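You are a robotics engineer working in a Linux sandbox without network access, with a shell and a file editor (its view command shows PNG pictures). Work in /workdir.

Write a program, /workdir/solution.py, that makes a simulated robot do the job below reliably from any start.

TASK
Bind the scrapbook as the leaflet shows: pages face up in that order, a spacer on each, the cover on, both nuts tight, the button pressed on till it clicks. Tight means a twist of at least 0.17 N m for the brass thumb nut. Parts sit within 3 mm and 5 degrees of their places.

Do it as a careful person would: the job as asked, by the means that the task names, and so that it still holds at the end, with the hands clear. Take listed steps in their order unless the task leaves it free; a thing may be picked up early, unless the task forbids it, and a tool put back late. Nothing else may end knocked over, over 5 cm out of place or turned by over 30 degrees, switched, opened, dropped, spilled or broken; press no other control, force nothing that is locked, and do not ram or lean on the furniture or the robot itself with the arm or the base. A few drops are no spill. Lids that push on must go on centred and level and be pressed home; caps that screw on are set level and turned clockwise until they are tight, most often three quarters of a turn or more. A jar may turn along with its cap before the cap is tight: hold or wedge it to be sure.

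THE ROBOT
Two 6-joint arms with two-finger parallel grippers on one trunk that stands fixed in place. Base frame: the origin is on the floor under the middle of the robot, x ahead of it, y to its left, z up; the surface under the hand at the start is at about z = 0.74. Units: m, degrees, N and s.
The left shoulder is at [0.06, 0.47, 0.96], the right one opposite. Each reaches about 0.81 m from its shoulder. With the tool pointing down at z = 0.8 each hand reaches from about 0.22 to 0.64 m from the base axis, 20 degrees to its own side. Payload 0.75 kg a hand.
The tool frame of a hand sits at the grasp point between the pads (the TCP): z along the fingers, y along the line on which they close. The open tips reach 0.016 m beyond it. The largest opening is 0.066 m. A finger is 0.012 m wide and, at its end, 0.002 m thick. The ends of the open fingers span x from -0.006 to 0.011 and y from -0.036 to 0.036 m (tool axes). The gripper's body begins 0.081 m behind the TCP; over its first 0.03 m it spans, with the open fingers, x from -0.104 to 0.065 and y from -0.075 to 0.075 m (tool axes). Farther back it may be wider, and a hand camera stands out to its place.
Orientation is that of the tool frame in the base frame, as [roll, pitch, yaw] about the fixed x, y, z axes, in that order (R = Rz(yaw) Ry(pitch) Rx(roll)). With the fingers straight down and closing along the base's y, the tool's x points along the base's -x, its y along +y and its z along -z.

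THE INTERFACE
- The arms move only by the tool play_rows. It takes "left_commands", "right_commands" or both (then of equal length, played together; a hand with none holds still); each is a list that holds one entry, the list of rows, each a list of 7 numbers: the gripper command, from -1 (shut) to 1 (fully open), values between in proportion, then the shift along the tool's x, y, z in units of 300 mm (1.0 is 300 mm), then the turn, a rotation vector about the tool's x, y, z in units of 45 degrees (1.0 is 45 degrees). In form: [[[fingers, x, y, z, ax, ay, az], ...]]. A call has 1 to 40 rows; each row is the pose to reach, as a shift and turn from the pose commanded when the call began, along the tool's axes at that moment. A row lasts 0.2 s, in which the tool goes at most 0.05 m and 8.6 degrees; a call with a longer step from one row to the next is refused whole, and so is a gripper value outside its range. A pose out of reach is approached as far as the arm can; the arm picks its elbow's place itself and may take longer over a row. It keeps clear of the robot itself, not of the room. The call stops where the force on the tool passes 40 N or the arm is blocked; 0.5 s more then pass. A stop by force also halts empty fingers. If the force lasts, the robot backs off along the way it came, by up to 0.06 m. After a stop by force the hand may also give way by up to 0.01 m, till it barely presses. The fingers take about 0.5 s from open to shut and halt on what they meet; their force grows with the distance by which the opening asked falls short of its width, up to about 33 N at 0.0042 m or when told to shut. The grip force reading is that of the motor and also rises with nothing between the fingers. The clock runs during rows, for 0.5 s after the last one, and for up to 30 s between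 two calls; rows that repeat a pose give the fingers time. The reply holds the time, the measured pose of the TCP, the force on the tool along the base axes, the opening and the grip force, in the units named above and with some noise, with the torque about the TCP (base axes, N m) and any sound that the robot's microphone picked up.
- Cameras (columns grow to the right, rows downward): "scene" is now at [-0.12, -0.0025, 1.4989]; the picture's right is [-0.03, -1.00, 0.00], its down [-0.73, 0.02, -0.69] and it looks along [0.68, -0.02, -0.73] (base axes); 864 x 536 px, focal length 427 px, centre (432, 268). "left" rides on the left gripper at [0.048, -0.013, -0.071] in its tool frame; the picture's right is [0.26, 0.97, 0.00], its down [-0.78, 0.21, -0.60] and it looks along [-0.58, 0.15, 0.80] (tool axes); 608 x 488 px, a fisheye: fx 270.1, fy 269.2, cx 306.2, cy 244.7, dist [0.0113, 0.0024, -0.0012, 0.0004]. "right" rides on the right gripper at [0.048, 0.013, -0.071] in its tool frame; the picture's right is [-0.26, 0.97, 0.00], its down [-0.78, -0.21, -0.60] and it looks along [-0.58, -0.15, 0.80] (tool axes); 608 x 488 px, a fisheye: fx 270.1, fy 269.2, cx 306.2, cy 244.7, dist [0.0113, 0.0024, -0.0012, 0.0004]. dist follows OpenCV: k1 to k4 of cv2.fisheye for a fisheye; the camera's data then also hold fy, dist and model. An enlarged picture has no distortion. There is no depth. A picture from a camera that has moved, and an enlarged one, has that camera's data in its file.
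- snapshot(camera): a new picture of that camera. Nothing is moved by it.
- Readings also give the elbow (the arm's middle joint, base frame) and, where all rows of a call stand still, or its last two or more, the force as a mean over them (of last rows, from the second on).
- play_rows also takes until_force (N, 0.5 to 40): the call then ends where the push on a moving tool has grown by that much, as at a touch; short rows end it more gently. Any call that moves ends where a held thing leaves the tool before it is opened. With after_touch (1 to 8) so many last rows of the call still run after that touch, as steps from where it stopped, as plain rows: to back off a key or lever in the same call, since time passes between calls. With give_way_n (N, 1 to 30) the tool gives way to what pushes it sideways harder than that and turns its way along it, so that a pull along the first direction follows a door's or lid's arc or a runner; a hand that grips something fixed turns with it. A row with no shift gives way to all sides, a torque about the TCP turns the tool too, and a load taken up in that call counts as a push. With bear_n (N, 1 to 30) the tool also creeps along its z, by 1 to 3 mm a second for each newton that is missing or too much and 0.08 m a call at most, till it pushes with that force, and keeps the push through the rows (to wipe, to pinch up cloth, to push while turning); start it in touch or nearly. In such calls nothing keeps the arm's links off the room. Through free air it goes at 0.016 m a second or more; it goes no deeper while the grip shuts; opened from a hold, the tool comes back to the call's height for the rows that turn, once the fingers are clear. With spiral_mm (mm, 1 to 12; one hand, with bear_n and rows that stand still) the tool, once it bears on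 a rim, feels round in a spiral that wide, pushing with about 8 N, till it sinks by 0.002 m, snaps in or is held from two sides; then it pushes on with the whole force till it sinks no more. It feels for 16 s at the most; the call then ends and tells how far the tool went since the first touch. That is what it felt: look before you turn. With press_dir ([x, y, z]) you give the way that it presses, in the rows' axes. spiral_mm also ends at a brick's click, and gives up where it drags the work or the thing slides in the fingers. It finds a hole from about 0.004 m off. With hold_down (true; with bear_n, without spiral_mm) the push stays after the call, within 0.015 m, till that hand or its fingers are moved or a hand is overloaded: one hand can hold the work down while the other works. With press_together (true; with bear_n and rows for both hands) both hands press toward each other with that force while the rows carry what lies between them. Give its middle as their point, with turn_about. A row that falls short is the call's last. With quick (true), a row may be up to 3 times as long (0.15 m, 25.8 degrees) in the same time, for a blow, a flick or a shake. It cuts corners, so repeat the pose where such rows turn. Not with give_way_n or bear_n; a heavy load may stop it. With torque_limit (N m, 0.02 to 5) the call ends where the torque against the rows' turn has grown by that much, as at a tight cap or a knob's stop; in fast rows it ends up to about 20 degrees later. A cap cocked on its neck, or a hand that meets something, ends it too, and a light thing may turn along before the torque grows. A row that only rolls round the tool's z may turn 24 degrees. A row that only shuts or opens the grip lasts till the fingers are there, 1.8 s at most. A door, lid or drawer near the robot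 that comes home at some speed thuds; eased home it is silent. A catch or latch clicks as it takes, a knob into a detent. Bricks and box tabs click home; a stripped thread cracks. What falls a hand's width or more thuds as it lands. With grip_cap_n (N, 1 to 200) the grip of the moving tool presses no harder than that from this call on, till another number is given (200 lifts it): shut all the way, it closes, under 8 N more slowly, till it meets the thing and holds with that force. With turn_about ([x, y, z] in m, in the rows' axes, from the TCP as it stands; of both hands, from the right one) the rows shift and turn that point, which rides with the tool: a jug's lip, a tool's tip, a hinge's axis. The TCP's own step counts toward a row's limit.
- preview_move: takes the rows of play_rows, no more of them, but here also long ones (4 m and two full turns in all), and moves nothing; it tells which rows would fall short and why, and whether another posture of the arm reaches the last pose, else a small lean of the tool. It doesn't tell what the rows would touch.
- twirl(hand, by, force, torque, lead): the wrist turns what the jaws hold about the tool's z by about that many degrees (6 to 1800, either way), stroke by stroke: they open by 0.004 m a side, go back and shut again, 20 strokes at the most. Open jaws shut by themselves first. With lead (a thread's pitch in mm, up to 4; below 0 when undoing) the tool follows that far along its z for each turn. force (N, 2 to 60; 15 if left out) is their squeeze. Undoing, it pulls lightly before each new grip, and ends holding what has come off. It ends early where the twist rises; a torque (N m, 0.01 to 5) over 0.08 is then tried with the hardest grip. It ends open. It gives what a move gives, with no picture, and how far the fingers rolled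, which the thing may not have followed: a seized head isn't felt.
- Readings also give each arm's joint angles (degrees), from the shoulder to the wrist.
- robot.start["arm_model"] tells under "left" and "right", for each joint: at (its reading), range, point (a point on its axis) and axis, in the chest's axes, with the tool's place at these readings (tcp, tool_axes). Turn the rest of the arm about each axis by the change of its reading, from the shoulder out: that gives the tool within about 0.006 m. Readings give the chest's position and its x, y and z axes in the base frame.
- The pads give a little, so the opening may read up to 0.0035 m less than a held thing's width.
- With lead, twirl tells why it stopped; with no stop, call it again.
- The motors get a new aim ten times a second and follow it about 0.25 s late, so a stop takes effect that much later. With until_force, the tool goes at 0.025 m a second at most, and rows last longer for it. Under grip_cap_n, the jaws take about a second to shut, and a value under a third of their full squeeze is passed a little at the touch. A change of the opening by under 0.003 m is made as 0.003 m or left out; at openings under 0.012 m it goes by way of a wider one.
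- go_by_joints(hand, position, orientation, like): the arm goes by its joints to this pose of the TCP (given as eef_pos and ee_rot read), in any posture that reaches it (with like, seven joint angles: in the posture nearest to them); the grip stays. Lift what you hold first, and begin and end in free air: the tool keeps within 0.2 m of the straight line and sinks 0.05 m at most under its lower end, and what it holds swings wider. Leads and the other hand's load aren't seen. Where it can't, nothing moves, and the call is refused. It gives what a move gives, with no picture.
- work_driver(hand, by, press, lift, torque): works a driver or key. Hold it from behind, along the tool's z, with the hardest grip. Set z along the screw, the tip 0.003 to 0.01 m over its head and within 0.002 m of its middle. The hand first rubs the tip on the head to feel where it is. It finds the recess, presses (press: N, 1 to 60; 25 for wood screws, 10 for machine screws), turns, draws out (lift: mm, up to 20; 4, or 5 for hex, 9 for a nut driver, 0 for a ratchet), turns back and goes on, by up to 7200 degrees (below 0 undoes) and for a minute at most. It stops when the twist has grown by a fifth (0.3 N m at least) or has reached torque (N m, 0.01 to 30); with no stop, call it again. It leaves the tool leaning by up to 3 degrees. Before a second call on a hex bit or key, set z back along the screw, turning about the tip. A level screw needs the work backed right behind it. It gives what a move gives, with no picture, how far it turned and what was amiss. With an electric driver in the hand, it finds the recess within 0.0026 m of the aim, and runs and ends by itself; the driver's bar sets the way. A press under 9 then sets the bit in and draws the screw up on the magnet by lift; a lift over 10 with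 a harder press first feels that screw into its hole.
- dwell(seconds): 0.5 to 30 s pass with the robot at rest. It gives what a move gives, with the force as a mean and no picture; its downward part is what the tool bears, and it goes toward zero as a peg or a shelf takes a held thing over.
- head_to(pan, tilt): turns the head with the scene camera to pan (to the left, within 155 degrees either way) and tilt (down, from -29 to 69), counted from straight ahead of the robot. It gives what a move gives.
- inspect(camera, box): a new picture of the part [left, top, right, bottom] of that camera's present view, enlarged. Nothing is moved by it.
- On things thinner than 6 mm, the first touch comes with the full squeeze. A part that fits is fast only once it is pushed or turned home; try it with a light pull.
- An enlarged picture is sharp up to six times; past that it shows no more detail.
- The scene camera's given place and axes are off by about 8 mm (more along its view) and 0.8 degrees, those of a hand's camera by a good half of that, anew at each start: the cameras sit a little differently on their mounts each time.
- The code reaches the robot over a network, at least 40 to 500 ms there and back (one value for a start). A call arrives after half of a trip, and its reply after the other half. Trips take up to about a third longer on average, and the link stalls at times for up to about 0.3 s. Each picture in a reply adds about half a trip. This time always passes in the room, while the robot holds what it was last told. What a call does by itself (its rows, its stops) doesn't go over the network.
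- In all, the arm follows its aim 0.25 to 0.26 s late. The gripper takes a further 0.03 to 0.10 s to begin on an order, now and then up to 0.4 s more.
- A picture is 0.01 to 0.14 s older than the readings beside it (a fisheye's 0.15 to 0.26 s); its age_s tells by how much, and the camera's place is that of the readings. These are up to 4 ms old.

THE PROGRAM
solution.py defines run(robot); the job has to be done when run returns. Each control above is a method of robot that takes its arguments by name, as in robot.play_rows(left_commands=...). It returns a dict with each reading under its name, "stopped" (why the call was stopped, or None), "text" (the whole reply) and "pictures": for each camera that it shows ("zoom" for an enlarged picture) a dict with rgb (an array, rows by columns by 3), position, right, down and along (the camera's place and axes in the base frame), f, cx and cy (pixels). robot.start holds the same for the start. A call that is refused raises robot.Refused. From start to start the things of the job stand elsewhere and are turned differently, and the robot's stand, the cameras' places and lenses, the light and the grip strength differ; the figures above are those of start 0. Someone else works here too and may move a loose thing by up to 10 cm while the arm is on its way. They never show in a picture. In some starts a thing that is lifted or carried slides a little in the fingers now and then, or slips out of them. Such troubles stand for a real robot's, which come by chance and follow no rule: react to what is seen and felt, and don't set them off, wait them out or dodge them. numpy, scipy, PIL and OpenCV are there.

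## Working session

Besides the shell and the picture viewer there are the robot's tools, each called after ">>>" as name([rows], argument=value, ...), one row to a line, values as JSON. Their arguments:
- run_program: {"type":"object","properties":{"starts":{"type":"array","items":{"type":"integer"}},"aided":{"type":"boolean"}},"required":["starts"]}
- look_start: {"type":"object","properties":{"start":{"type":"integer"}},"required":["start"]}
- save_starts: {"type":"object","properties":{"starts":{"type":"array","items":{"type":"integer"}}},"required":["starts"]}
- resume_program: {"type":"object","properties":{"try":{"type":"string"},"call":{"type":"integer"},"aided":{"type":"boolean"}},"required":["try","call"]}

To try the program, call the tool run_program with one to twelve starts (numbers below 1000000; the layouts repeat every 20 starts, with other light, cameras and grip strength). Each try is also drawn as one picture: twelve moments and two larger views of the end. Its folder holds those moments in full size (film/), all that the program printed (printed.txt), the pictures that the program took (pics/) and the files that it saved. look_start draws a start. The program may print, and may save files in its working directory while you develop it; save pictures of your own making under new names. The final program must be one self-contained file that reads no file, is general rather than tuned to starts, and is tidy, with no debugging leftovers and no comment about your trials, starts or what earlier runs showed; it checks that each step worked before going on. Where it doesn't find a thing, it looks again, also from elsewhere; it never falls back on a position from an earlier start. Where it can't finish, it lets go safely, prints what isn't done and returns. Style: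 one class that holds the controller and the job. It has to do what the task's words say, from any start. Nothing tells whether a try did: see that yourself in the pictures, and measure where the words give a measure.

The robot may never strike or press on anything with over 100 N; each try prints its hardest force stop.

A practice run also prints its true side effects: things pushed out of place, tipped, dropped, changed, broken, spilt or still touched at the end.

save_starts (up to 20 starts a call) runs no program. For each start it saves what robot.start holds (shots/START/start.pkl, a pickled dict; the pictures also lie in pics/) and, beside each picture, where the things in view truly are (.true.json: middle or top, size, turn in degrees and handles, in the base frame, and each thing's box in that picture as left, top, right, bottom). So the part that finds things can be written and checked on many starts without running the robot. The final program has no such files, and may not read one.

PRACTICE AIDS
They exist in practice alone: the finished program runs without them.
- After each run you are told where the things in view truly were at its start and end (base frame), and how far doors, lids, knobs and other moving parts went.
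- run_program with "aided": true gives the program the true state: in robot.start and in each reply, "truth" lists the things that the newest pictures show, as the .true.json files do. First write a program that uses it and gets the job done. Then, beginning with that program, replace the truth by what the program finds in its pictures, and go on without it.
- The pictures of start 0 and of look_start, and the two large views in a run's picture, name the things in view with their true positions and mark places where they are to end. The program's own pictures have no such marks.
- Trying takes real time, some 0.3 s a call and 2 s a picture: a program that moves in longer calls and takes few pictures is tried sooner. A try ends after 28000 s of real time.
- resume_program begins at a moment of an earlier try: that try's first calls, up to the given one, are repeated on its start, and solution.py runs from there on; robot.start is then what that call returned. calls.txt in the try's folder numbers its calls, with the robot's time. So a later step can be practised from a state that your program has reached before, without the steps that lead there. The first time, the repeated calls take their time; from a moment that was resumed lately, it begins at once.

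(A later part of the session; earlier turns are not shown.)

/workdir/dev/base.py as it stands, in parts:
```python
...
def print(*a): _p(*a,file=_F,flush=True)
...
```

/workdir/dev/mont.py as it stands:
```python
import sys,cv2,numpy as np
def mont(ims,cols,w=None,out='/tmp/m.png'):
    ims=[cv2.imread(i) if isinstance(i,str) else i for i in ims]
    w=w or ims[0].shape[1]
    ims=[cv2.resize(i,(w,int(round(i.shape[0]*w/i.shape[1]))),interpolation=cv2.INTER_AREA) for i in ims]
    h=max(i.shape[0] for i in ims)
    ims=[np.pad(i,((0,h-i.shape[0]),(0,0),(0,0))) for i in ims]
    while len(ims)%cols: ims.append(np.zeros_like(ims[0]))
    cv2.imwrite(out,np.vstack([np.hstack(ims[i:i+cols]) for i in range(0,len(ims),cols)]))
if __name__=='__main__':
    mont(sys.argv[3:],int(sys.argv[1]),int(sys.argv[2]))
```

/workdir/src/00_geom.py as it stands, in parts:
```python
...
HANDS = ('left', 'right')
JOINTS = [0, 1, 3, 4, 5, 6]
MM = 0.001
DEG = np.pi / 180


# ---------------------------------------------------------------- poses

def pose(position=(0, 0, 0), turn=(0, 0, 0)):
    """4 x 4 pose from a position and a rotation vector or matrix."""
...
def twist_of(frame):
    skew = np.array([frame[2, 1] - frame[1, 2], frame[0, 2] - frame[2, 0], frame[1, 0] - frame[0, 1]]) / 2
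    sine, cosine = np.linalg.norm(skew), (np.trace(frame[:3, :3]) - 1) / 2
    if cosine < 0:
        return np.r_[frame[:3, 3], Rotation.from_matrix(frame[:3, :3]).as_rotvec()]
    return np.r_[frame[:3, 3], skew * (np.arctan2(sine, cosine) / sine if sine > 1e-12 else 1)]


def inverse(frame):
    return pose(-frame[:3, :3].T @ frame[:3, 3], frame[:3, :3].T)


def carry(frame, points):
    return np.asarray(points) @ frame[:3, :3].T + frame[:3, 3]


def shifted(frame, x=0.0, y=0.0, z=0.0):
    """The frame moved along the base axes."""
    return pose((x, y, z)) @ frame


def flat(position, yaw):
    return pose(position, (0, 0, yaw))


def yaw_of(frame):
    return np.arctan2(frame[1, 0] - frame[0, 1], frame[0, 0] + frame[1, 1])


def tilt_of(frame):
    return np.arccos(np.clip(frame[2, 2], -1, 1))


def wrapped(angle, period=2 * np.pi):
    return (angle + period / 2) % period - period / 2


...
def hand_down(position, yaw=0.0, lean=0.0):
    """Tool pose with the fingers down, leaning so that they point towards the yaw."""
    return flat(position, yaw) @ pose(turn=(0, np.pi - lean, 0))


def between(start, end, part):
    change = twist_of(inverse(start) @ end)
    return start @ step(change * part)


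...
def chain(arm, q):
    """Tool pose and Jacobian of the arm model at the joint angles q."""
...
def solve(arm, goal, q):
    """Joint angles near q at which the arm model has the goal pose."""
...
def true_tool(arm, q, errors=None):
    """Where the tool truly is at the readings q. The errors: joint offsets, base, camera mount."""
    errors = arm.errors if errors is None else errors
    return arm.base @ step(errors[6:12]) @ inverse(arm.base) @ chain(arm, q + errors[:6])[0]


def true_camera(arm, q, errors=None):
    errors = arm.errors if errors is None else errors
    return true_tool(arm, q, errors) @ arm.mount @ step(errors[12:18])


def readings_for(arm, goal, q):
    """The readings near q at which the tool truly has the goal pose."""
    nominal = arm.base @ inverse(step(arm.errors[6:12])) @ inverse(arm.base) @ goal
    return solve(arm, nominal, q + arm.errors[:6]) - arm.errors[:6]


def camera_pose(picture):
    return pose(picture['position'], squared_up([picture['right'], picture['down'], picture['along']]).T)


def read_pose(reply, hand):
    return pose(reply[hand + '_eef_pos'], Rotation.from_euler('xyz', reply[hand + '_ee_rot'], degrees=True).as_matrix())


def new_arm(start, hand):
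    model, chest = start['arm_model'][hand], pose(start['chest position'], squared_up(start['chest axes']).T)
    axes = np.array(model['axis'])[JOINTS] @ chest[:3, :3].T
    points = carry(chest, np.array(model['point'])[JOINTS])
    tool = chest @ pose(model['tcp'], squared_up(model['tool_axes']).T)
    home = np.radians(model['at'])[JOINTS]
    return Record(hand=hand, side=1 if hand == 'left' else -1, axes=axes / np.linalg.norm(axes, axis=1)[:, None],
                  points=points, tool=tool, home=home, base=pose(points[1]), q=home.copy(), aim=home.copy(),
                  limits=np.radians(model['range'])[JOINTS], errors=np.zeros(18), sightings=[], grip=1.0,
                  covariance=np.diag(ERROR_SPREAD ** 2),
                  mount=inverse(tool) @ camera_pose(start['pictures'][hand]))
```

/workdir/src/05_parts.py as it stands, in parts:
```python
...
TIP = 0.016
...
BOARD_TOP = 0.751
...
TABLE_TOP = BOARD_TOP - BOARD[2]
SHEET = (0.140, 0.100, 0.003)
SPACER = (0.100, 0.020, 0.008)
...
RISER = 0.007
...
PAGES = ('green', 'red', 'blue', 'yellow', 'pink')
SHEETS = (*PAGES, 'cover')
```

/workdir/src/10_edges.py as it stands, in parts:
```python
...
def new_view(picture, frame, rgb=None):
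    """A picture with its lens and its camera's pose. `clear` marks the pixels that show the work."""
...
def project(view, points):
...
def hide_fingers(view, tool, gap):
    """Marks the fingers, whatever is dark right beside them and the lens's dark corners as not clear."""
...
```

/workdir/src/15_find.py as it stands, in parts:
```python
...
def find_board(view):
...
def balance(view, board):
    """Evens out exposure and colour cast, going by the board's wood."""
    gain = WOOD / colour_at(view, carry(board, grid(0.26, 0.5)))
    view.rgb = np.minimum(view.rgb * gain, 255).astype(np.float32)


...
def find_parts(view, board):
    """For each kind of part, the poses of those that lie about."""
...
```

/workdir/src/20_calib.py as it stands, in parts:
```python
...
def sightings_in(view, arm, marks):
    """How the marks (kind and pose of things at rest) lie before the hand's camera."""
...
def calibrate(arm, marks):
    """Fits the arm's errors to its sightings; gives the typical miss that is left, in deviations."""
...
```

View /tmp/m.png

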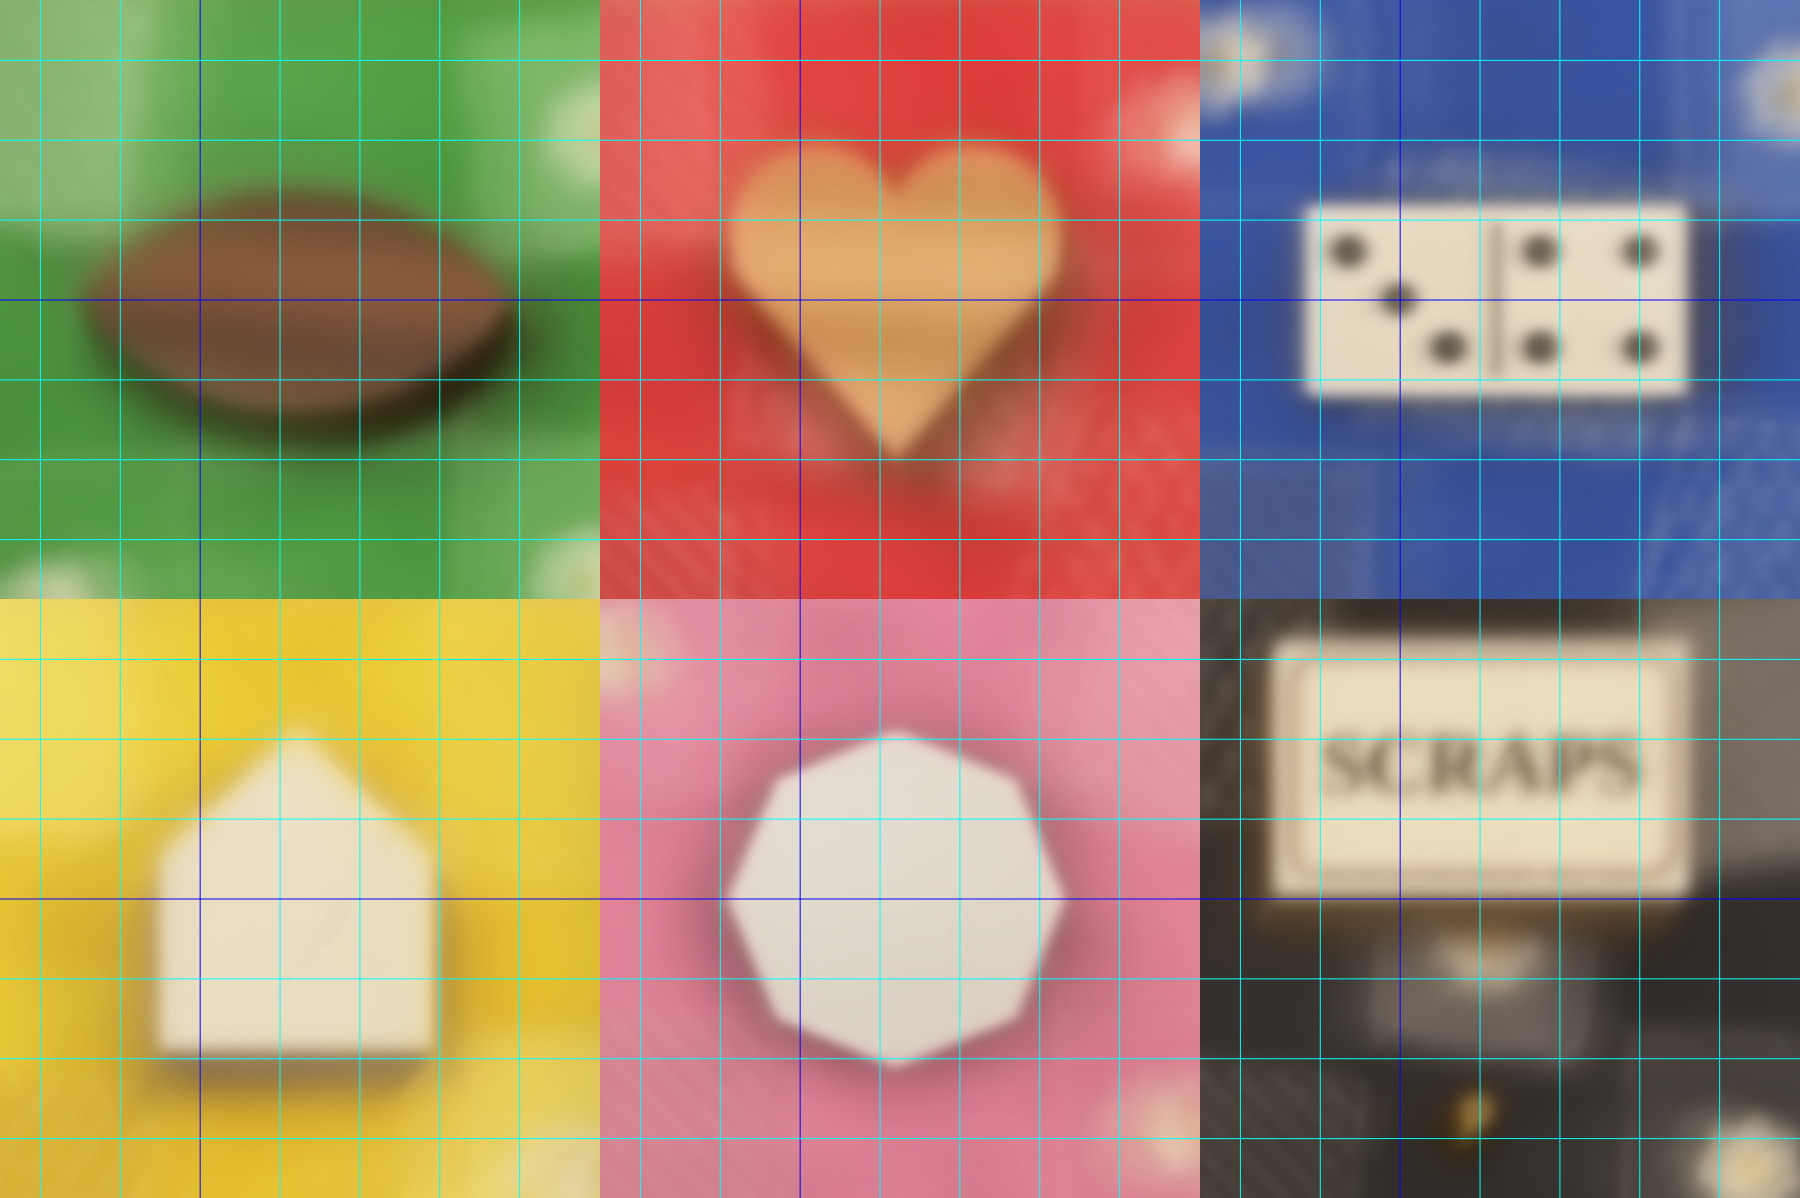

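```bash
cd /workdir && sed -i 's/^RELIEF = .*/RELIEF = 0.008/; s/^LABEL = .*/LABEL = (0.052, 0.032, 0.010, 0.016)/; s/^STUD = .*/STUD = (0.010, -0.026, 0.007)/' src/05_parts.py && cat > src/30_control.py <<'E'


# ---------------------------------------------------------------- the controller and the job

OPEN = 0.066
TRAVEL = 0.905
PARK = (0.30, 0.47, 1.05)
# Where the hands look at the board from to calibrate: x, y (to the hand's own side), z, yaw and lean.
LOOKOUTS = [(0.38, 0.27, 0.97, 0, 0), (0.42, 0.34, 0.89, 0, 0), (0.46, 0.28, 0.88, 0, 25), (0.43, 0.22, 0.88, 80, 0),
            (0.40, 0.22, 0.88, -10, -10), (0.43, 0.22, 0.88, -100, 0), (0.42, 0.12, 0.89, 0, 0),
            (0.42, 0.06, 0.89, -35, 22), (0.33, 0.05, 0.89, 20, 0)]


class Scrapbook:
    def __init__(self, robot):
        self.robot = robot
        self.arms = {hand: new_arm(robot.start, hand) for hand in HANDS}
        self.left, self.right = self.arms['left'], self.arms['right']
        self.note(robot.start)
        for arm in self.arms.values():
            arm.aim = arm.read
        self.scene = self.scene_error = self.board = None
        self.parts = {}

    # ------------------------------------------------------------ moving

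    def note(self, reply):
        self.reply = reply
        for hand, arm in self.arms.items():
            arm.read = read_pose(reply, hand)
            arm.q = solve(arm, arm.read, np.radians(reply[hand + '_joint angles'])[JOINTS])
            arm.gap = reply[hand + '_finger_gap']
            arm.force = np.array(reply.get(hand + '_mean force', reply[hand + '_wrist_force']))

    def play(self, *paths, hold=3, **options):
        """Plays (arm, legs) paths together; a leg is an aim and the longest step to it. False if it was stopped."""
        tracks = []
        for arm, legs in paths:
            track = [arm.aim]
            for aim, pace in legs:
                change = twist_of(inverse(track[-1]) @ aim)
                count = int(np.ceil(max(np.linalg.norm(change[:3]) / pace, np.linalg.norm(change[3:]) / (8 * DEG), 0.5)))
                track += [between(track[-1], aim, (k + 1) / count) for k in range(count)]
            tracks.append(track[1:] or track)
        length = max(map(len, tracks)) + hold
        tracks = [track + track[-1:] * (length - len(track)) for track in tracks]
        for first in range(0, length, 40):
            rows = {arm.hand + '_commands': [[[2 * arm.opening / OPEN - 1, *map(float, twist_of(inverse(arm.aim) @ aim) / ROW)]
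                                              for aim in track[first:first + 40]]]
                    for (arm, _), track in zip(paths, tracks)}
            self.note(self.robot.play_rows(**rows, **options))
            for (arm, _), track in zip(paths, tracks):
                arm.aim = self.aim_at(arm, arm.q) if self.reply['stopped'] else track[first:first + 40][-1]
            if self.reply['stopped']:
                return False
        return True

    @staticmethod
    def aim_at(arm, q):
        """The command with which the arm, coming from above, rests at about these readings."""
        return chain(arm, q + arm.lag)[0]

    def aim_for(self, arm, goal):
        return self.aim_at(arm, posture_for(arm, goal))

    @staticmethod
    def tool(arm):
        return true_tool(arm, arm.q)

    def way_to(self, arm, goal):
        """Legs that rise clear of everything on the board, cross over and come down to the goal."""
        aim, legs = self.aim_for(arm, goal), []
        rise = TRAVEL - self.tool(arm)[2, 3]
        if rise > 0.02:
            legs.append((shifted(arm.aim, z=rise + 0.01), 0.02))
        if goal[2, 3] < TRAVEL - 0.02:
            legs.append((shifted(aim, z=TRAVEL - goal[2, 3]), 0.04))
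        return legs + [(aim, 0.03)]

    def travel(self, arm, goal):
        return self.play((arm, self.way_to(arm, goal)))

    def park(self, *arms):
        paths = [(arm, self.way_to(arm, hand_down(np.multiply(PARK, (1, arm.side, 1))))) for arm in arms if not arm.parked]
        if paths:
            self.play(*paths)

    def miss(self, arm, goal, point):
        """By how much the point (tool frame) and the tool's axes are off the goal, in the base frame."""
        tool = self.tool(arm)
        return carry(goal, point) - carry(tool, point), twist_of(pose(turn=goal[:3, :3] @ tool[:3, :3].T))[3:]

    def settle(self, arm, goal, point=(0, 0, 0), within=0.0008, rounds=7):
        """Brings the tool to a goal in free air. The joints stick, so it comes in the same way anew after each correction."""
        aim = self.aim_for(arm, goal)
        outward = np.r_[goal[:2, 3] - arm.base[:2, 3], 0]
        outward /= np.linalg.norm(outward)
        start = 0.004 * outward + 0.007 * arm.side * np.cross((0, 0, 1), outward) + (0, 0, 0.035)
        for attempt in range(rounds):
            self.play((arm, [(shifted(aim, *start), 0.03), (shifted(aim, z=0.015), 0.012), (aim, 0.006)]), hold=2)
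            shift, turn = self.miss(arm, goal, point)
            square = np.linalg.norm(turn) < (0.6 + 0.1 * attempt) * DEG
            if square and np.linalg.norm(shift[:2]) < within and abs(shift[2]) < 0.003:
                break
            pivot = carry(aim, point)
            turn = np.zeros(3) if square else turn
            aim = pose(pivot + shift * (1 if attempt < 2 else 0.6), turn) @ pose(-pivot) @ aim
        arm.lag = solve(arm, arm.aim, arm.q) - arm.q
        return np.linalg.norm(shift[:2])

    def lower(self, arm, goal, point=(0, 0, 0), stride=0.015):
        """Goes down to a goal right under the tool, steering sideways. Gives the height that it could not go."""
        stalled = 0
        for _ in range(14):
            shift = self.miss(arm, goal, point)[0]
            if shift[2] > -0.0005 or stalled > 0.008:
                break
            down = max(shift[2] * (0.8 if shift[2] < -0.004 else 1), -stride)
            steer = np.clip(0.5 * shift[:2], -0.0015, 0.0015)
            if not self.play((arm, [(shifted(arm.aim, *steer, down), 0.004)]), hold=1):
                break
            stalled = max(0, stalled - down - (self.miss(arm, goal, point)[0][2] - shift[2]))
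        return -self.miss(arm, goal, point)[0][2]

    def set_grip(self, arm, opening, **options):
        arm.opening = min(opening, OPEN)
        self.play((arm, []), hold=3, **options)

    # ------------------------------------------------------------ looking

    def hand_view(self, arm):
        picture = self.robot.snapshot(camera=arm.hand)['pictures'][arm.hand]
        view = new_view(picture, true_camera(arm, arm.q))
        hide_fingers(view, self.tool(arm), arm.gap)
        return view

    def scene_view(self):
        """The work area, pieced together from enlarged pictures of the head's camera."""
        corners = project(self.scene, np.array([(x, y, BOARD_TOP) for x in (0.2, 0.72) for y in (-0.66, 0.66)]))
        height, width = self.scene.clear.shape
        tile = np.array([width // 3, height // 3])
        low, high = np.maximum(corners.min(axis=0), 0), np.minimum(corners.max(axis=0), (width, height))
        counts = np.ceil((high - low) / tile - 0.25).astype(int)
        low = np.clip((low + high - counts * tile) // 2, 0, (width, height) - counts * tile).astype(int)
        tiles = [[self.robot.inspect(camera='scene', box=[*map(int, corner), *map(int, corner + tile)])['pictures']['zoom']
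                  for corner in (low + tile * (column, row) for column in range(counts[0]))] for row in range(counts[1])]
        rgb = np.vstack([np.hstack([picture['rgb'] for picture in row]) for row in tiles])
        return new_view(tiles[0][0], self.scene.frame, rgb)

    def aim_head(self):
        self.note(self.robot.head_to(pan=0, tilt=48))
        picture = self.robot.snapshot(camera='scene')['pictures']['scene']
        self.scene = new_view(picture, camera_pose(picture))

    def survey(self):
        """Finds the board and the parts. The first time, the level board also sets the head's camera right."""
        self.park(self.left, self.right)
        view = self.scene_view()
        board = find_board(view)
        if board is None:
            raise Unfinished('the project board is not to be seen')
        level = flat((*board[:2, 3], BOARD_TOP), yaw_of(board))
        if self.board is None:
            view.frame = self.scene.frame = level @ inverse(board) @ view.frame
        self.board = level
        balance(view, level)
        self.parts = find_parts(view, level)
        return view

    def calibrate_arms(self):
        """Learns where each tool and its camera truly are, from pictures of the things that the survey found."""
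        marks = [('board', self.board)] + [(kind, flat(at[:3, 3] * (1, 1, 0) + (0, 0, height), yaw_of(at)))
                                           for kind, height in RESTING.items() for at in self.parts[kind]
                                           if tilt_of(at) < 3 * DEG and abs(at[2, 3] - height) < 0.004]
        for arm in self.arms.values():
            for x, y, z, yaw, lean in LOOKOUTS:
                self.travel(arm, hand_down((x, y * arm.side, z), yaw * arm.side * DEG, lean * DEG))
                arm.sightings += sightings_in(self.hand_view(arm), arm, marks)
                if arm.sightings:
                    arm.residue = calibrate(arm, marks)
            self.park(arm)
E
python3 - <<'E'
p='/workdir/src/00_geom.py';s=open(p).read()
s=s.replace("aim=home.copy(),","lag=np.zeros(6),").replace("grip=1.0,","opening=OPEN, parked=False,")
s=s.replace("DEG = np.pi / 180\n","DEG = np.pi / 180\nROW = np.array([0.3] * 3 + [45 * DEG] * 3)\n\nUnfinished = RuntimeError\n")
s=s.replace("def camera_pose","""def posture_for(arm, goal):
    \"\"\"The readings, elbow up, at which the tool truly has the goal pose.\"\"\"
    outward = goal[:2, 3] - arm.base[:2, 3]
    heading = np.arctan2(outward[1], outward[0]) - arm.heading
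    roll = wrapped(arm.home[5] + arm.axes[0, 2] * heading * arm.axes[0, 2] * -arm.axes[5, 2] * 0, 2 * np.pi)
    q = arm.home + np.r_[heading * arm.axes[0, 2], 0, 0, 0, 0, 0]
    q[5] = wrapped(q[5] + yaw_of(inverse(chain(arm, q)[0]) @ goal))
    return readings_for(arm, goal, q)


def camera_pose""").replace("    roll = wrapped(arm.home[5] + arm.axes[0, 2] * heading * arm.axes[0, 2] * -arm.axes[5, 2] * 0, 2 * np.pi)\n","")
s=s.replace("points=points, tool=tool,","heading=np.arctan2(*(tool[:3, 3] - points[1])[1::-1]), points=points, tool=tool,")
open(p,'w').write(s)
p='/workdir/src/05_parts.py';s=open(p).read()
s=s.replace("SHEETS = (*PAGES, 'cover')","SHEETS = (*PAGES, 'cover')\nRESTING = dict.fromkeys(SHEETS, BOARD_TOP + RISER + SHEET[2]) | {'spacer': BOARD_TOP + SPACER[2] / 2}")
open(p,'w').write(s)
p='/workdir/src/30_control.py';s=open(p).read()
s=s.replace("""for arm in arms if not arm.parked]
        if paths:
            self.play(*paths)""","""for arm in arms
                 if np.linalg.norm(arm.read[:3, 3] - np.multiply(PARK, (1, arm.side, 1))) > 0.06]
        if paths:
            self.play(*paths)""")
open(p,'w').write(s)
p='/workdir/src/00_geom.py';s=open(p).read();open(p,'w').write(s.replace(" parked=False,",""))
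E
cat > dev/hooks.py <<'E'


import pickle,base64,zlib,traceback,time
np.set_printoptions(precision=1,suppress=True,linewidth=200)
OUT=open('out.txt','w')
def log(*a): print(*a,file=OUT,flush=True)
class Wrap:
    def __init__(s,r): s.r=r;s.start=r.start;s.Refused=r.Refused;s.n=0;s.truth=r.start.get('truth');s.t=0
    def __getattr__(s,k):
        f=getattr(s.r,k)
        def g(**kw):
            rep=f(**kw);s.n+=1;s.t=rep.get('t',s.t)
            if rep.get('truth'): s.truth=rep['truth']
            if rep.get('stopped'): log('  STOP',s.n,k,rep['stopped'])
            return rep
        return g
def state_of(j): return {k:v for k,v in vars(j).items() if k not in('robot','reply')}
def save(j,name): pickle.dump((j.robot.n,state_of(j)),open(name+'.ckpt','wb'));log('checkpoint',name,j.robot.n,'t',j.robot.t)
def restore(j,text):
    n,st=pickle.loads(zlib.decompress(base64.b64decode(text)));vars(j).update(st);j.robot.n=n
    if j.scene is not None: j.scene.clear=np.ones((536,864),np.uint8)
def show(j,arm,tag=''):
    t=j.tool(arm);log(tag,arm.hand[0],'tool',t[:3,3]*1e3,'aim-read',(arm.aim[:3,3]-arm.read[:3,3])*1e3,'tilt',t[:2,2]/DEG,'F',arm.force,'gap %.1f'%(arm.gap*1e3))
E
cat > dev/mk.py <<'E'
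import sys,glob,pickle,zlib,base64
from types import SimpleNamespace
s=''.join(open(f).read() for f in sorted(glob.glob('/workdir/src/*.py')))
if len(sys.argv)>1:
    s+=open('/workdir/dev/hooks.py').read()
    st=None
    if len(sys.argv)>2:
        n,d=pickle.load(open(sys.argv[2],'rb'))
        if d.get('scene') is not None: d['scene'].rgb=d['scene'].colour=d['scene'].clear=None
        st=base64.b64encode(zlib.compress(pickle.dumps((n,d)))).decode();print('resume at call',n)
    s+='STATE=%r\n'%st+open(sys.argv[1]).read()
open('/workdir/solution.py','w').write(s);compile(s,'s','exec')
E
cat > dev/e6.py <<'E'
def run(robot):
    j=Scrapbook(Wrap(robot))
    j.park(j.left,j.right);j.aim_head();j.survey();log('board',j.board[:3,3]*1e3,{k:len(v) for k,v in j.parts.items()})
    j.calibrate_arms()
    for a in j.arms.values(): log(a.hand,a.residue,len(a.sightings),a.errors[:6]/DEG,a.errors[12:15]*1e3,np.sqrt(np.diag(a.covariance))[12:15]*1e4)
    save(j,'cal')
    a=j.left;p=carry(j.board,(0.0,.43+.012,0))
    g=hand_down((*p[:2],TABLE_TOP+.003+TIP));a.opening=0
    j.travel(a,shifted(g,z=.08));log('settle',j.settle(a,shifted(g,z=.035),within=.002));show(j,a);log(j.lower(a,g));show(j,a)
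    for k in range(10):
        j.play((a,[(shifted(a.aim,y=-.01),.005)]));show(j,a,k)
    j.play((a,[(shifted(a.aim,y=.1),.02),(shifted(a.aim,y=.1,z=.1),.02)]))
    j.survey();log('board',j.board[:3,3]*1e3,yaw_of(j.board)/DEG)
E
python3 dev/mk.py dev/e6.py
```

```text
(no output)
```

>>> run_program(starts=[43], aided=true)

```text
start 43: the program ran to its end; ended at 125 s after 65 calls; force stops 0; side effects: none; picture: runs/015_start43/film.png
truly, at the start (base frame, m): green leaf page middle [0.56, 0.38, 0.763], turned -90.0 degrees; spacer strip middle [0.41, -0.12, 0.755], turned -88.0 degrees; red heart page middle [0.56, 0.21, 0.763], turned -90.0 degrees; spacer strip middle [0.41, -0.175, 0.755], turned -93.0 degrees; blue domino page middle [0.41, 0.38, 0.763], turned -90.0 degrees; spacer strip middle [0.41, -0.23, 0.755], turned -90.0 degrees; yellow house page middle [0.56, -0.15, 0.763], turned -90.0 degrees; spacer strip middle [0.433, -0.398, 0.755], turned 15.0 degrees; pink tile page middle [0.41, 0.21, 0.763], turned -90.0 degrees; spacer strip middle [0.352, -0.375, 0.755], turned -28.0 degrees; black front cover middle [0.56, -0.32, 0.763], turned -90.0 degrees; brass thumb nut middle [0.455, -0.022, 0.757], turned -143.0 degrees; brass thumb nut middle [0.395, -0.07, 0.757], turned -102.0 degrees; orange cover button middle [0.391, 0.102, 0.756], turned 16.0 degrees; glue book project board middle [0.485, 0.03, 0.749], turned -90.0 degrees; back cover with posts middle [0.545, 0.03, 0.788], turned -90.0 degrees
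truly, at the end (base frame, m): green leaf page middle [0.565, 0.354, 0.763], turned -90.0 degrees; spacer strip middle [0.412, -0.145, 0.755], turned -89.0 degrees; red heart page middle [0.564, 0.184, 0.763], turned -90.0 degrees; spacer strip middle [0.412, -0.2, 0.755], turned -94.0 degrees; blue domino page middle [0.418, 0.355, 0.763], turned -91.0 degrees; spacer strip middle [0.411, -0.255, 0.755], turned -90.0 degrees; yellow house page middle [0.561, -0.176, 0.763], turned -90.0 degrees; spacer strip middle [0.433, -0.423, 0.755], turned 15.0 degrees; pink tile page middle [0.416, 0.185, 0.763], turned -91.0 degrees; spacer strip middle [0.352, -0.4, 0.755], turned -29.0 degrees; black front cover middle [0.56, -0.346, 0.763], turned -90.0 degrees; brass thumb nut middle [0.458, -0.048, 0.757], turned -144.0 degrees; brass thumb nut middle [0.398, -0.096, 0.757], turned -103.0 degrees; orange cover button middle [0.396, 0.077, 0.756], turned 16.0 degrees
```

```bash
cd /workdir; cat runs/015_start43/out.txt; tail -5 runs/015_start43/calls.txt | cut -c1-200; grep -n "snapshot" runs/015_start43/calls.txt | tail -2|cut -c1-200
```

```text
board [453.8  30.8 751. ] {'green': 1, 'red': 1, 'blue': 1, 'yellow': 1, 'pink': 1, 'cover': 1, 'nut': 2, 'button': 1, 'spacer': 5}
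left 0.428883029227921 43 [-0.1 -0.4  0.6 -0.2 -0.2 -0.5] [ 0.1 -2.5  4.2] [5.2 3.3 3.6]
right 0.6618163166571327 54 [-0.2 -0.1 -0.3  1.1 -1.5 -3.3] [ 5.4  1.6 -3.7] [5.3 3.2 3.3]
checkpoint cal 44 t 89.8
settle 0.0016286409223203518
 l tool [450.9 471.8 793.7] aim-read [-0.5  4.5 -1.6] tilt [-0.3 -0.4] F [1.1 0.1 2.9] gap 0.0
-0.00015298348832248898
 l tool [450.5 472.2 758.8] aim-read [1.4 5.3 0.3] tilt [-0.6 -0.4] F [-3.3 -0.2  2.4] gap 0.0
0 l tool [450.9 466.  758.6] aim-read [1.  1.6 0.5] tilt [-0.6 -0.4] F [-1.6  1.2  3.1] gap 0.0
1 l tool [451.  466.  758.6] aim-read [ 0.9 -8.4  0.5] tilt [-0.6  0.1] F [-1.7  4.1  5.8] gap 0.0
2 l tool [450.9 466.  758.6] aim-read [  1.  -18.4   0.5] tilt [-0.6  0.4] F [-3.1  7.8  7. ] gap 0.0
3 l tool [450.9 466.  758.6] aim-read [  1.  -28.4   0.5] tilt [-0.6  0.6] F [-4.3 11.3  5.8] gap 0.0
4 l tool [450.8 465.9 758.7] aim-read [  1.1 -38.3   0.4] tilt [-0.6  0.9] F [-6.7 14.9  5.1] gap 0.0
5 l tool [451.2 463.1 759. ] aim-read [  0.7 -45.5   0.1] tilt [-0.7  1.2] F [-9.2 17.7  7.3] gap 0.0
6 l tool [452.9 457.5 759.5] aim-read [ -0.9 -49.9  -0.4] tilt [-0.8  1.3] F [-9.  19.4  9.3] gap 0.0
7 l tool [454.4 450.2 760.4] aim-read [ -2.4 -52.5  -1.3] tilt [-0.7  1.5] F [-8.  19.6  9.1] gap 0.0
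8 l tool [456.7 440.3 761. ] aim-read [ -4.7 -52.6  -2. ] tilt [-0.6  1.6] F [-8.6 20.2 10.1] gap 0.0
  STOP 60 play_rows stopped in row 4 (left hand): the arm was blocked (hand on something outside); the commanded pose is now the measured one
9 l tool [457.7 437.4 761.2] aim-read [-0.   4.3 -1.4] tilt [-0.6  1.7] F [-9.8 22.9 14.4] gap 0.0
board [457.4   2.  751. ] -0.29445289265530644
61 120.9 s play_rows
62 124.5 s play_rows
63 124.5 s inspect
64 124.6 s inspect
65 124.7 s inspect
41:41 79.6 s snapshot
43:43 84.1 s snapshot
```

```bash
cd /workdir && cat > dev/e7.py <<'E'
def run(robot):
    j=Scrapbook(Wrap(robot));restore(j,STATE)
    L,R=j.left,j.right
    for a in (L,R):
        p=carry(j.board,(0.045,a.side*(.43+.010),0))
        g=hand_down((*p[:2],TABLE_TOP+.003),-a.side*90*DEG,10*DEG)@pose((0,0,-TIP));a.opening=0
        j.travel(a,shifted(g,z=.08));log('settle',j.settle(a,shifted(g,z=.035),within=.002));log(j.lower(a,g));show(j,a)
    j.play(*[(a,[(shifted(a.aim,y=-a.side*.045),.005)]) for a in (L,R)]);show(j,L,'sq');show(j,R)
    for k in range(4):
        j.play(*[(a,[(shifted(a.aim,x=-.028),.005)]) for a in (L,R)]);show(j,L,k);show(j,R)
    j.play(*[(a,[(shifted(a.aim,y=a.side*.035),.005)]) for a in (L,R)]);show(j,L,'un');show(j,R)
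    j.play((L,[(shifted(L.aim,y=.02),.01),(shifted(L.aim,y=.02,z=.15),.03)]))
    for k in range(6):
        j.play((R,[(shifted(R.aim,y=.028),.005)]));show(j,R,k)
    j.play((R,[(shifted(R.aim,y=-.06),.02),(shifted(R.aim,y=-.06,z=.1),.02)]))
    j.survey();log('board',j.board[:3,3]*1e3,yaw_of(j.board)/DEG,{k:len(v) for k,v in j.parts.items()})
    save(j,'moved')
E
python3 dev/mk.py dev/e7.py runs/015_start43/cal.ckpt
```

```text
resume at call 44
```

>>> resume_program(try="015_start43", call=44, aided=true)

```text
start 43: the program crashed; ended at 90 s after 0 calls; force stops 0; side effects: none; picture: runs/016_start43/film.png
truly, at the start (base frame, m): green leaf page middle [0.56, 0.38, 0.763], turned -90.0 degrees; spacer strip middle [0.41, -0.12, 0.755], turned -88.0 degrees; red heart page middle [0.56, 0.21, 0.763], turned -90.0 degrees; spacer strip middle [0.41, -0.175, 0.755], turned -93.0 degrees; blue domino page middle [0.41, 0.38, 0.763], turned -90.0 degrees; spacer strip middle [0.41, -0.23, 0.755], turned -90.0 degrees; yellow house page middle [0.56, -0.15, 0.763], turned -90.0 degrees; spacer strip middle [0.433, -0.398, 0.755], turned 15.0 degrees; pink tile page middle [0.41, 0.21, 0.763], turned -90.0 degrees; spacer strip middle [0.352, -0.375, 0.755], turned -28.0 degrees; black front cover middle [0.56, -0.32, 0.763], turned -90.0 degrees; brass thumb nut middle [0.455, -0.022, 0.757], turned -143.0 degrees; brass thumb nut middle [0.395, -0.07, 0.757], turned -102.0 degrees; orange cover button middle [0.391, 0.102, 0.756], turned 16.0 degrees; glue book project board middle [0.485, 0.03, 0.749], turned -90.0 degrees; back cover with posts middle [0.545, 0.03, 0.788], turned -90.0 degrees
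truly, at the end (base frame, m): green leaf page middle [0.56, 0.38, 0.763], turned -90.0 degrees; spacer strip middle [0.41, -0.12, 0.755], turned -88.0 degrees; red heart page middle [0.56, 0.21, 0.763], turned -90.0 degrees; spacer strip middle [0.41, -0.175, 0.755], turned -93.0 degrees; blue domino page middle [0.41, 0.38, 0.763], turned -90.0 degrees; spacer strip middle [0.41, -0.23, 0.755], turned -90.0 degrees; yellow house page middle [0.56, -0.15, 0.763], turned -90.0 degrees; spacer strip middle [0.433, -0.398, 0.755], turned 15.0 degrees; pink tile page middle [0.41, 0.21, 0.763], turned -90.0 degrees; spacer strip middle [0.352, -0.375, 0.755], turned -28.0 degrees; black front cover middle [0.56, -0.32, 0.763], turned -90.0 degrees; brass thumb nut middle [0.455, -0.022, 0.757], turned -143.0 degrees; brass thumb nut middle [0.395, -0.07, 0.757], turned -102.0 degrees; orange cover button middle [0.391, 0.102, 0.756], turned 16.0 degrees
Traceback (most recent call last):
  File "solution.py", line 863, in run
    j=Scrapbook(Wrap(robot));restore(j,STATE)
  File "solution.py", line 672, in __init__
    self.arms = {hand: new_arm(robot.start, hand) for hand in HANDS}
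                       ~~~~~~~^^^^^^^^^^^^^^^^^^^
  File "solution.py", line 157, in new_arm
    mount=inverse(tool) @ camera_pose(start['pictures'][hand]))
                                      ~~~~~~~~~~~~~~~~~^^^^^^
KeyError: 'left'
```

```bash
cd /workdir && cat >> dev/hooks.py <<'E'
def resumed(robot,cls=None):
    cls=cls or Scrapbook;j=cls.__new__(cls);j.robot=Wrap(robot);j.reply=robot.start;restore(j,STATE);return j
E
sed -i 's/j=Scrapbook(Wrap(robot));restore(j,STATE)/j=resumed(robot)/' dev/e7.py; python3 dev/mk.py dev/e7.py runs/015_start43/cal.ckpt
```

```text
resume at call 44
```

>>> resume_program(try="015_start43", call=44, aided=true)

```text
start 43: the program ran to its end; ended at 156 s after 31 calls; force stops 0; side effects: none; picture: runs/017_start43/film.png
truly, at the start (base frame, m): green leaf page middle [0.56, 0.38, 0.763], turned -90.0 degrees; spacer strip middle [0.41, -0.12, 0.755], turned -88.0 degrees; red heart page middle [0.56, 0.21, 0.763], turned -90.0 degrees; spacer strip middle [0.41, -0.175, 0.755], turned -93.0 degrees; blue domino page middle [0.41, 0.38, 0.763], turned -90.0 degrees; spacer strip middle [0.41, -0.23, 0.755], turned -90.0 degrees; yellow house page middle [0.56, -0.15, 0.763], turned -90.0 degrees; spacer strip middle [0.433, -0.398, 0.755], turned 15.0 degrees; pink tile page middle [0.41, 0.21, 0.763], turned -90.0 degrees; spacer strip middle [0.352, -0.375, 0.755], turned -28.0 degrees; black front cover middle [0.56, -0.32, 0.763], turned -90.0 degrees; brass thumb nut middle [0.455, -0.022, 0.757], turned -143.0 degrees; brass thumb nut middle [0.395, -0.07, 0.757], turned -102.0 degrees; orange cover button middle [0.391, 0.102, 0.756], turned 16.0 degrees; glue book project board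 middle [0.485, 0.03, 0.749], turned -90.0 degrees; back cover with posts middle [0.545, 0.03, 0.788], turned -90.0 degrees
truly, at the end (base frame, m): green leaf page middle [0.478, 0.528, 0.763], turned -91.0 degrees; spacer strip middle [0.326, 0.031, 0.753], turned -88.0 degrees; red heart page middle [0.475, 0.359, 0.763], turned -91.0 degrees; spacer strip middle [0.327, -0.024, 0.753], turned -93.0 degrees; blue domino page middle [0.333, 0.531, 0.762], turned -91.0 degrees; spacer strip middle [0.327, -0.079, 0.753], turned -90.0 degrees; yellow house page middle [0.472, -0.001, 0.763], turned -90.0 degrees; spacer strip middle [0.351, -0.247, 0.754], turned 15.0 degrees; pink tile page middle [0.329, 0.361, 0.762], turned -91.0 degrees; spacer strip middle [0.27, -0.224, 0.753], turned -27.0 degrees; black front cover middle [0.473, -0.17, 0.763], turned -90.0 degrees; brass thumb nut middle [0.371, 0.129, 0.756], turned -143.0 degrees; brass thumb nut middle [0.31, 0.081, 0.756], turned -102.0 degrees; orange cover button middle [0.306, 0.255, 0.754], turned 13.0 degrees; glue book project board middle [0.396, 0.18, 0.748], turned -90.0 degrees; back cover with posts middle [0.456, 0.18, 0.788], turned -90.0 degrees
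```

```bash
cd /workdir && cat $(ls -d runs/* | tail -1)/out.txt
```

```text
settle 0.0015007140224274
0.00027266296580519267
 l tool [494.9 473.1 759. ] aim-read [2.9 5.  0.4] tilt [-0.3 -9.9] F [-7.  -0.4  3.9] gap 0.0
settle 0.0007738942800855052
-0.0008916001180100386
 r tool [ 499.1 -411.6  757.9] aim-read [-1.5 -0.7 -4.3] tilt [-0.4  9.9] F [-2.   0.2  1.3] gap 0.0
sq l tool [497.6 467.  758.5] aim-read [  0.2 -33.9   0.9] tilt [ 0.2 -9. ] F [-5.5 11.7  9.7] gap 0.0
 r tool [ 498.8 -406.2  756.4] aim-read [-1.3 39.1 -2.9] tilt [-1.   9.1] F [-18.2 -13.1  11.5] gap 0.0
0 l tool [479.5 466.3 759.1] aim-read [ -9.8 -33.2   0.3] tilt [ 2.  -8.8] F [15.3 12.5  0. ] gap 0.0
 r tool [ 487. -407.  757.] aim-read [-17.4  39.6  -3.3] tilt [1.6 9. ] F [ 16.2 -11.2   0.6] gap 0.0
1 l tool [451.8 464.8 759.5] aim-read [-10.3 -31.8  -0.1] tilt [ 2.  -8.8] F [15.4 14.  -0.5] gap 0.0
 r tool [ 460.9 -408.7  757.4] aim-read [-19.2  41.1  -3.7] tilt [1.9 9. ] F [ 15.8 -13.1   0.7] gap 0.0
2 l tool [423.1 463.  759.8] aim-read [ -9.7 -30.1  -0.4] tilt [ 1.9 -8.8] F [13.4 15.4 -1.4] gap 0.0
 r tool [ 433.  -410.1  757.8] aim-read [-19.2  42.4  -4.1] tilt [1.9 8.8] F [ 15.1 -15.9  -0.1] gap 0.0
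3 l tool [396.1 462.  760.1] aim-read [-10.9 -29.2  -0.7] tilt [ 2.2 -8.7] F [13.8 17.4 -1.2] gap 0.0
 r tool [ 408.5 -411.2  758.1] aim-read [-22.7  43.2  -4.4] tilt [2.5 8.8] F [ 15.5 -18.1   0.7] gap 0.0
un l tool [388.1 463.1 758.9] aim-read [-2.9  4.7  0.5] tilt [ 0.7 -9.8] F [5.  0.3 0.6] gap 0.0
 r tool [ 398.3 -409.4  757. ] aim-read [-12.4   6.4  -3.4] tilt [1.4 9.5] F [ 9.6 -3.5  1.6] gap 0.0
0 r tool [ 392.7 -388.7  757.1] aim-read [-6.9 14.2 -3.5] tilt [0.6 9.3] F [-1.  -8.1  3. ] gap 0.0
1 r tool [ 391.  -368.3  757. ] aim-read [-5.2 22.3 -3.4] tilt [-0.1  9.3] F [ -9.4 -13.8   9.6] gap 0.0
2 r tool [ 391.6 -345.   756.9] aim-read [-5.9 27.5 -3.3] tilt [-0.5  9.3] F [-11.7 -16.2  11.9] gap 0.0
3 r tool [ 392.9 -309.1  756.8] aim-read [-7.4 20.3 -3.1] tilt [-0.3  9.5] F [ -6.2 -11.7   6.8] gap 0.0
4 r tool [ 394.2 -288.5  756.9] aim-read [-8.9 28.1 -3.2] tilt [-0.5  9.4] F [-11.2 -16.7  12. ] gap 0.0
5 r tool [ 397.2 -255.3  756.8] aim-read [-12.2  23.4  -2.9] tilt [-0.3  9.5] F [ -5.4 -12.8   8.3] gap 0.0
board [365.8 181.2 751. ] -0.2914710909960896 {'green': 1, 'red': 1, 'blue': 1, 'yellow': 1, 'pink': 1, 'cover': 1, 'nut': 2, 'button': 1, 'spacer': 5}
checkpoint moved 75 t 155.9
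```

```bash
cd /workdir && ls runs/017_start43/pics | tail -8 | tr '\n' ' '; rm -f /tmp/m.png; python3 dev/mont.py 3 640 $(ls runs/017_start43/pics/*zoom.png | tail -3)
```

```text
097_zoom.json 097_zoom.png 098_zoom.json 098_zoom.png 099_zoom.json 099_zoom.png 
```

View /tmp/m.png

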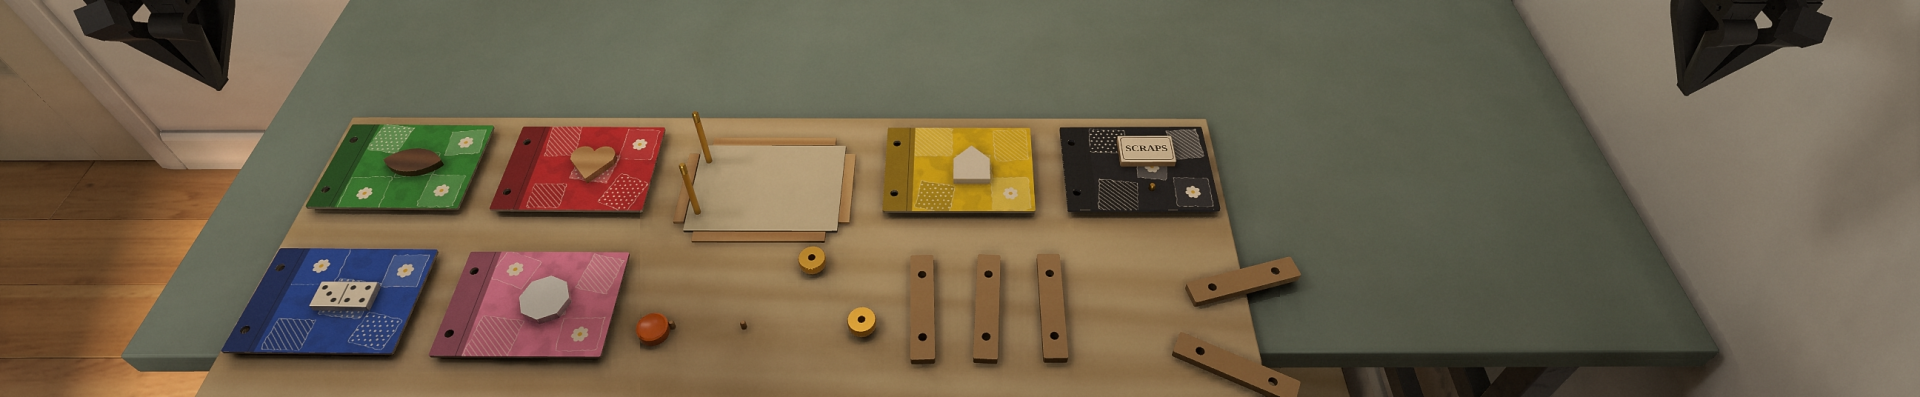

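```bash
cd /workdir && cat > dev/e7.py <<'E'
def run(robot):
    j=resumed(robot)
    L,R=j.left,j.right
    for a in (L,R):
        p=carry(j.board,(0.045,a.side*(.43+.010),0))
        g=hand_down((*p[:2],TABLE_TOP+.003),-a.side*90*DEG,10*DEG)@pose((0,0,-TIP));a.opening=0
        j.travel(a,shifted(g,z=.08));j.settle(a,shifted(g,z=.035),within=.002);j.lower(a,g)
    j.play(*[(a,[(shifted(a.aim,y=-a.side*.04),.005)]) for a in (L,R)])
    for d in [-.05]+[-.006]*9+[.03]+[.01]*4:
        j.play(*[(a,[(shifted(a.aim,x=d),.005)]) for a in (L,R)]);j.robot.snapshot(camera='scene')
        log([t['centre'] for t in j.robot.truth if 'button' in t['name'] or 'blue' in t['name']],j.tool(L)[:3,3]*1e3,L.force,R.force)
E
python3 dev/mk.py dev/e7.py runs/015_start43/cal.ckpt
```

```text
resume at call 44
```

>>> resume_program(try="015_start43", call=44, aided=true)

```text
start 43: the program ran to its end; ended at 148 s after 44 calls; force stops 1, the hardest at 40 N; side effects: none; picture: runs/018_start43/film.png
truly, at the start (base frame, m): green leaf page middle [0.56, 0.38, 0.763], turned -90.0 degrees; spacer strip middle [0.41, -0.12, 0.755], turned -88.0 degrees; red heart page middle [0.56, 0.21, 0.763], turned -90.0 degrees; spacer strip middle [0.41, -0.175, 0.755], turned -93.0 degrees; blue domino page middle [0.41, 0.38, 0.763], turned -90.0 degrees; spacer strip middle [0.41, -0.23, 0.755], turned -90.0 degrees; yellow house page middle [0.56, -0.15, 0.763], turned -90.0 degrees; spacer strip middle [0.433, -0.398, 0.755], turned 15.0 degrees; pink tile page middle [0.41, 0.21, 0.763], turned -90.0 degrees; spacer strip middle [0.352, -0.375, 0.755], turned -28.0 degrees; black front cover middle [0.56, -0.32, 0.763], turned -90.0 degrees; brass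 thumb nut middle [0.455, -0.022, 0.757], turned -143.0 degrees; brass thumb nut middle [0.395, -0.07, 0.757], turned -102.0 degrees; orange cover button middle [0.391, 0.102, 0.756], turned 16.0 degrees; glue book project board middle [0.485, 0.03, 0.749], turned -90.0 degrees; back cover with posts middle [0.545, 0.03, 0.788], turned -90.0 degrees
truly, at the end (base frame, m): green leaf page middle [0.491, 0.377, 0.763], turned -90.0 degrees; spacer strip middle [0.346, -0.124, 0.755], turned -88.0 degrees; red heart page middle [0.49, 0.207, 0.763], turned -90.0 degrees; spacer strip middle [0.347, -0.179, 0.755], turned -93.0 degrees; blue domino page middle [0.346, 0.377, 0.763], turned -90.0 degrees; spacer strip middle [0.348, -0.234, 0.755], turned -90.0 degrees; yellow house page middle [0.493, -0.153, 0.763], turned -89.0 degrees; spacer strip middle [0.374, -0.402, 0.755], turned 16.0 degrees; pink tile page middle [0.346, 0.206, 0.763], turned -90.0 degrees; spacer strip middle [0.292, -0.38, 0.755], turned -27.0 degrees; black front cover middle [0.496, -0.323, 0.763], turned -89.0 degrees; brass thumb nut middle [0.39, -0.026, 0.757], turned -143.0 degrees; brass thumb nut middle [0.33, -0.074, 0.757], turned -102.0 degrees; orange cover button middle [0.324, 0.101, 0.756], turned 13.0 degrees; back cover with posts middle [0.473, 0.027, 0.788], turned -90.0 degrees; glue book project board middle [0.413, 0.026, 0.749], turned -90.0 degrees
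```

```bash
cd /workdir && cat $(ls -d runs/* | tail -1)/out.txt
```

```text
[[0.388, 0.378, 0.763], [0.369, 0.101, 0.756]] [458.  465.6 759.5] [14.9 11.8 -0.2] [ 15.4 -10.7   0.3]
[[0.384, 0.378, 0.763], [0.365, 0.101, 0.756]] [451.8 465.3 759.3] [15.5 12.6  0. ] [ 15.5 -11.3   0.7]
[[0.38, 0.378, 0.763], [0.36, 0.101, 0.756]] [446.3 465.1 759.5] [14.5 12.4  0.3] [ 15.8 -11.3   0. ]
[[0.374, 0.377, 0.763], [0.354, 0.1, 0.756]] [438.8 464.7 759.3] [14.2 12.8 -0.9] [ 14.7 -11.8  -0.6]
[[0.37, 0.377, 0.763], [0.35, 0.1, 0.756]] [433.3 464.5 759.6] [14.3 12.7 -0. ] [ 15.8 -12.5  -0.2]
[[0.365, 0.377, 0.763], [0.344, 0.1, 0.756]] [427.9 464.3 759.5] [14.4 13.1  0. ] [ 15.2 -12.8  -0.2]
[[0.361, 0.377, 0.763], [0.34, 0.1, 0.756]] [422.6 463.8 759.5] [13.7 13.7  0.7] [ 15.7 -13.3   0.1]
[[0.357, 0.377, 0.763], [0.335, 0.101, 0.756]] [417.8 463.6 759.6] [14.8 13.7 -0.3] [ 15.6 -13.9  -0.1]
[[0.352, 0.377, 0.763], [0.33, 0.101, 0.756]] [412.1 463.3 759.5] [13.6 13.9  1.7] [ 14.9 -14.2   0.2]
[[0.347, 0.377, 0.763], [0.324, 0.101, 0.756]] [406.  463.  759.5] [13.8 14.4  0.9] [ 15.  -14.6   0.2]
  STOP 79 play_rows stopped in row 8 (right hand): the force on the tool passed its limit at 40 N (the readings are from after the stop); the commanded pose is now the measured one
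[[0.346, 0.377, 0.763], [0.324, 0.101, 0.756]] [407.8 463.5 758.9] [-1.7  0.6  6.5] [ 4.8  0.5 -0.2]
[[0.346, 0.377, 0.763], [0.324, 0.101, 0.756]] [417.4 464.1 760.3] [-5.7 -0.3  2.1] [-6.8 -0.7  1.9]
[[0.346, 0.377, 0.763], [0.324, 0.101, 0.756]] [427.9 464.  759.8] [-5.6 -0.4  2.2] [-7.2 -0.9  2.2]
[[0.346, 0.377, 0.763], [0.324, 0.101, 0.756]] [436.8 463.9 760.4] [-6.1 -0.   2.5] [-7.3 -0.2  1.6]
[[0.346, 0.377, 0.763], [0.324, 0.101, 0.756]] [448.4 464.1 760.4] [-6.  -0.4  1.7] [-7.7 -0.6  2. ]
```

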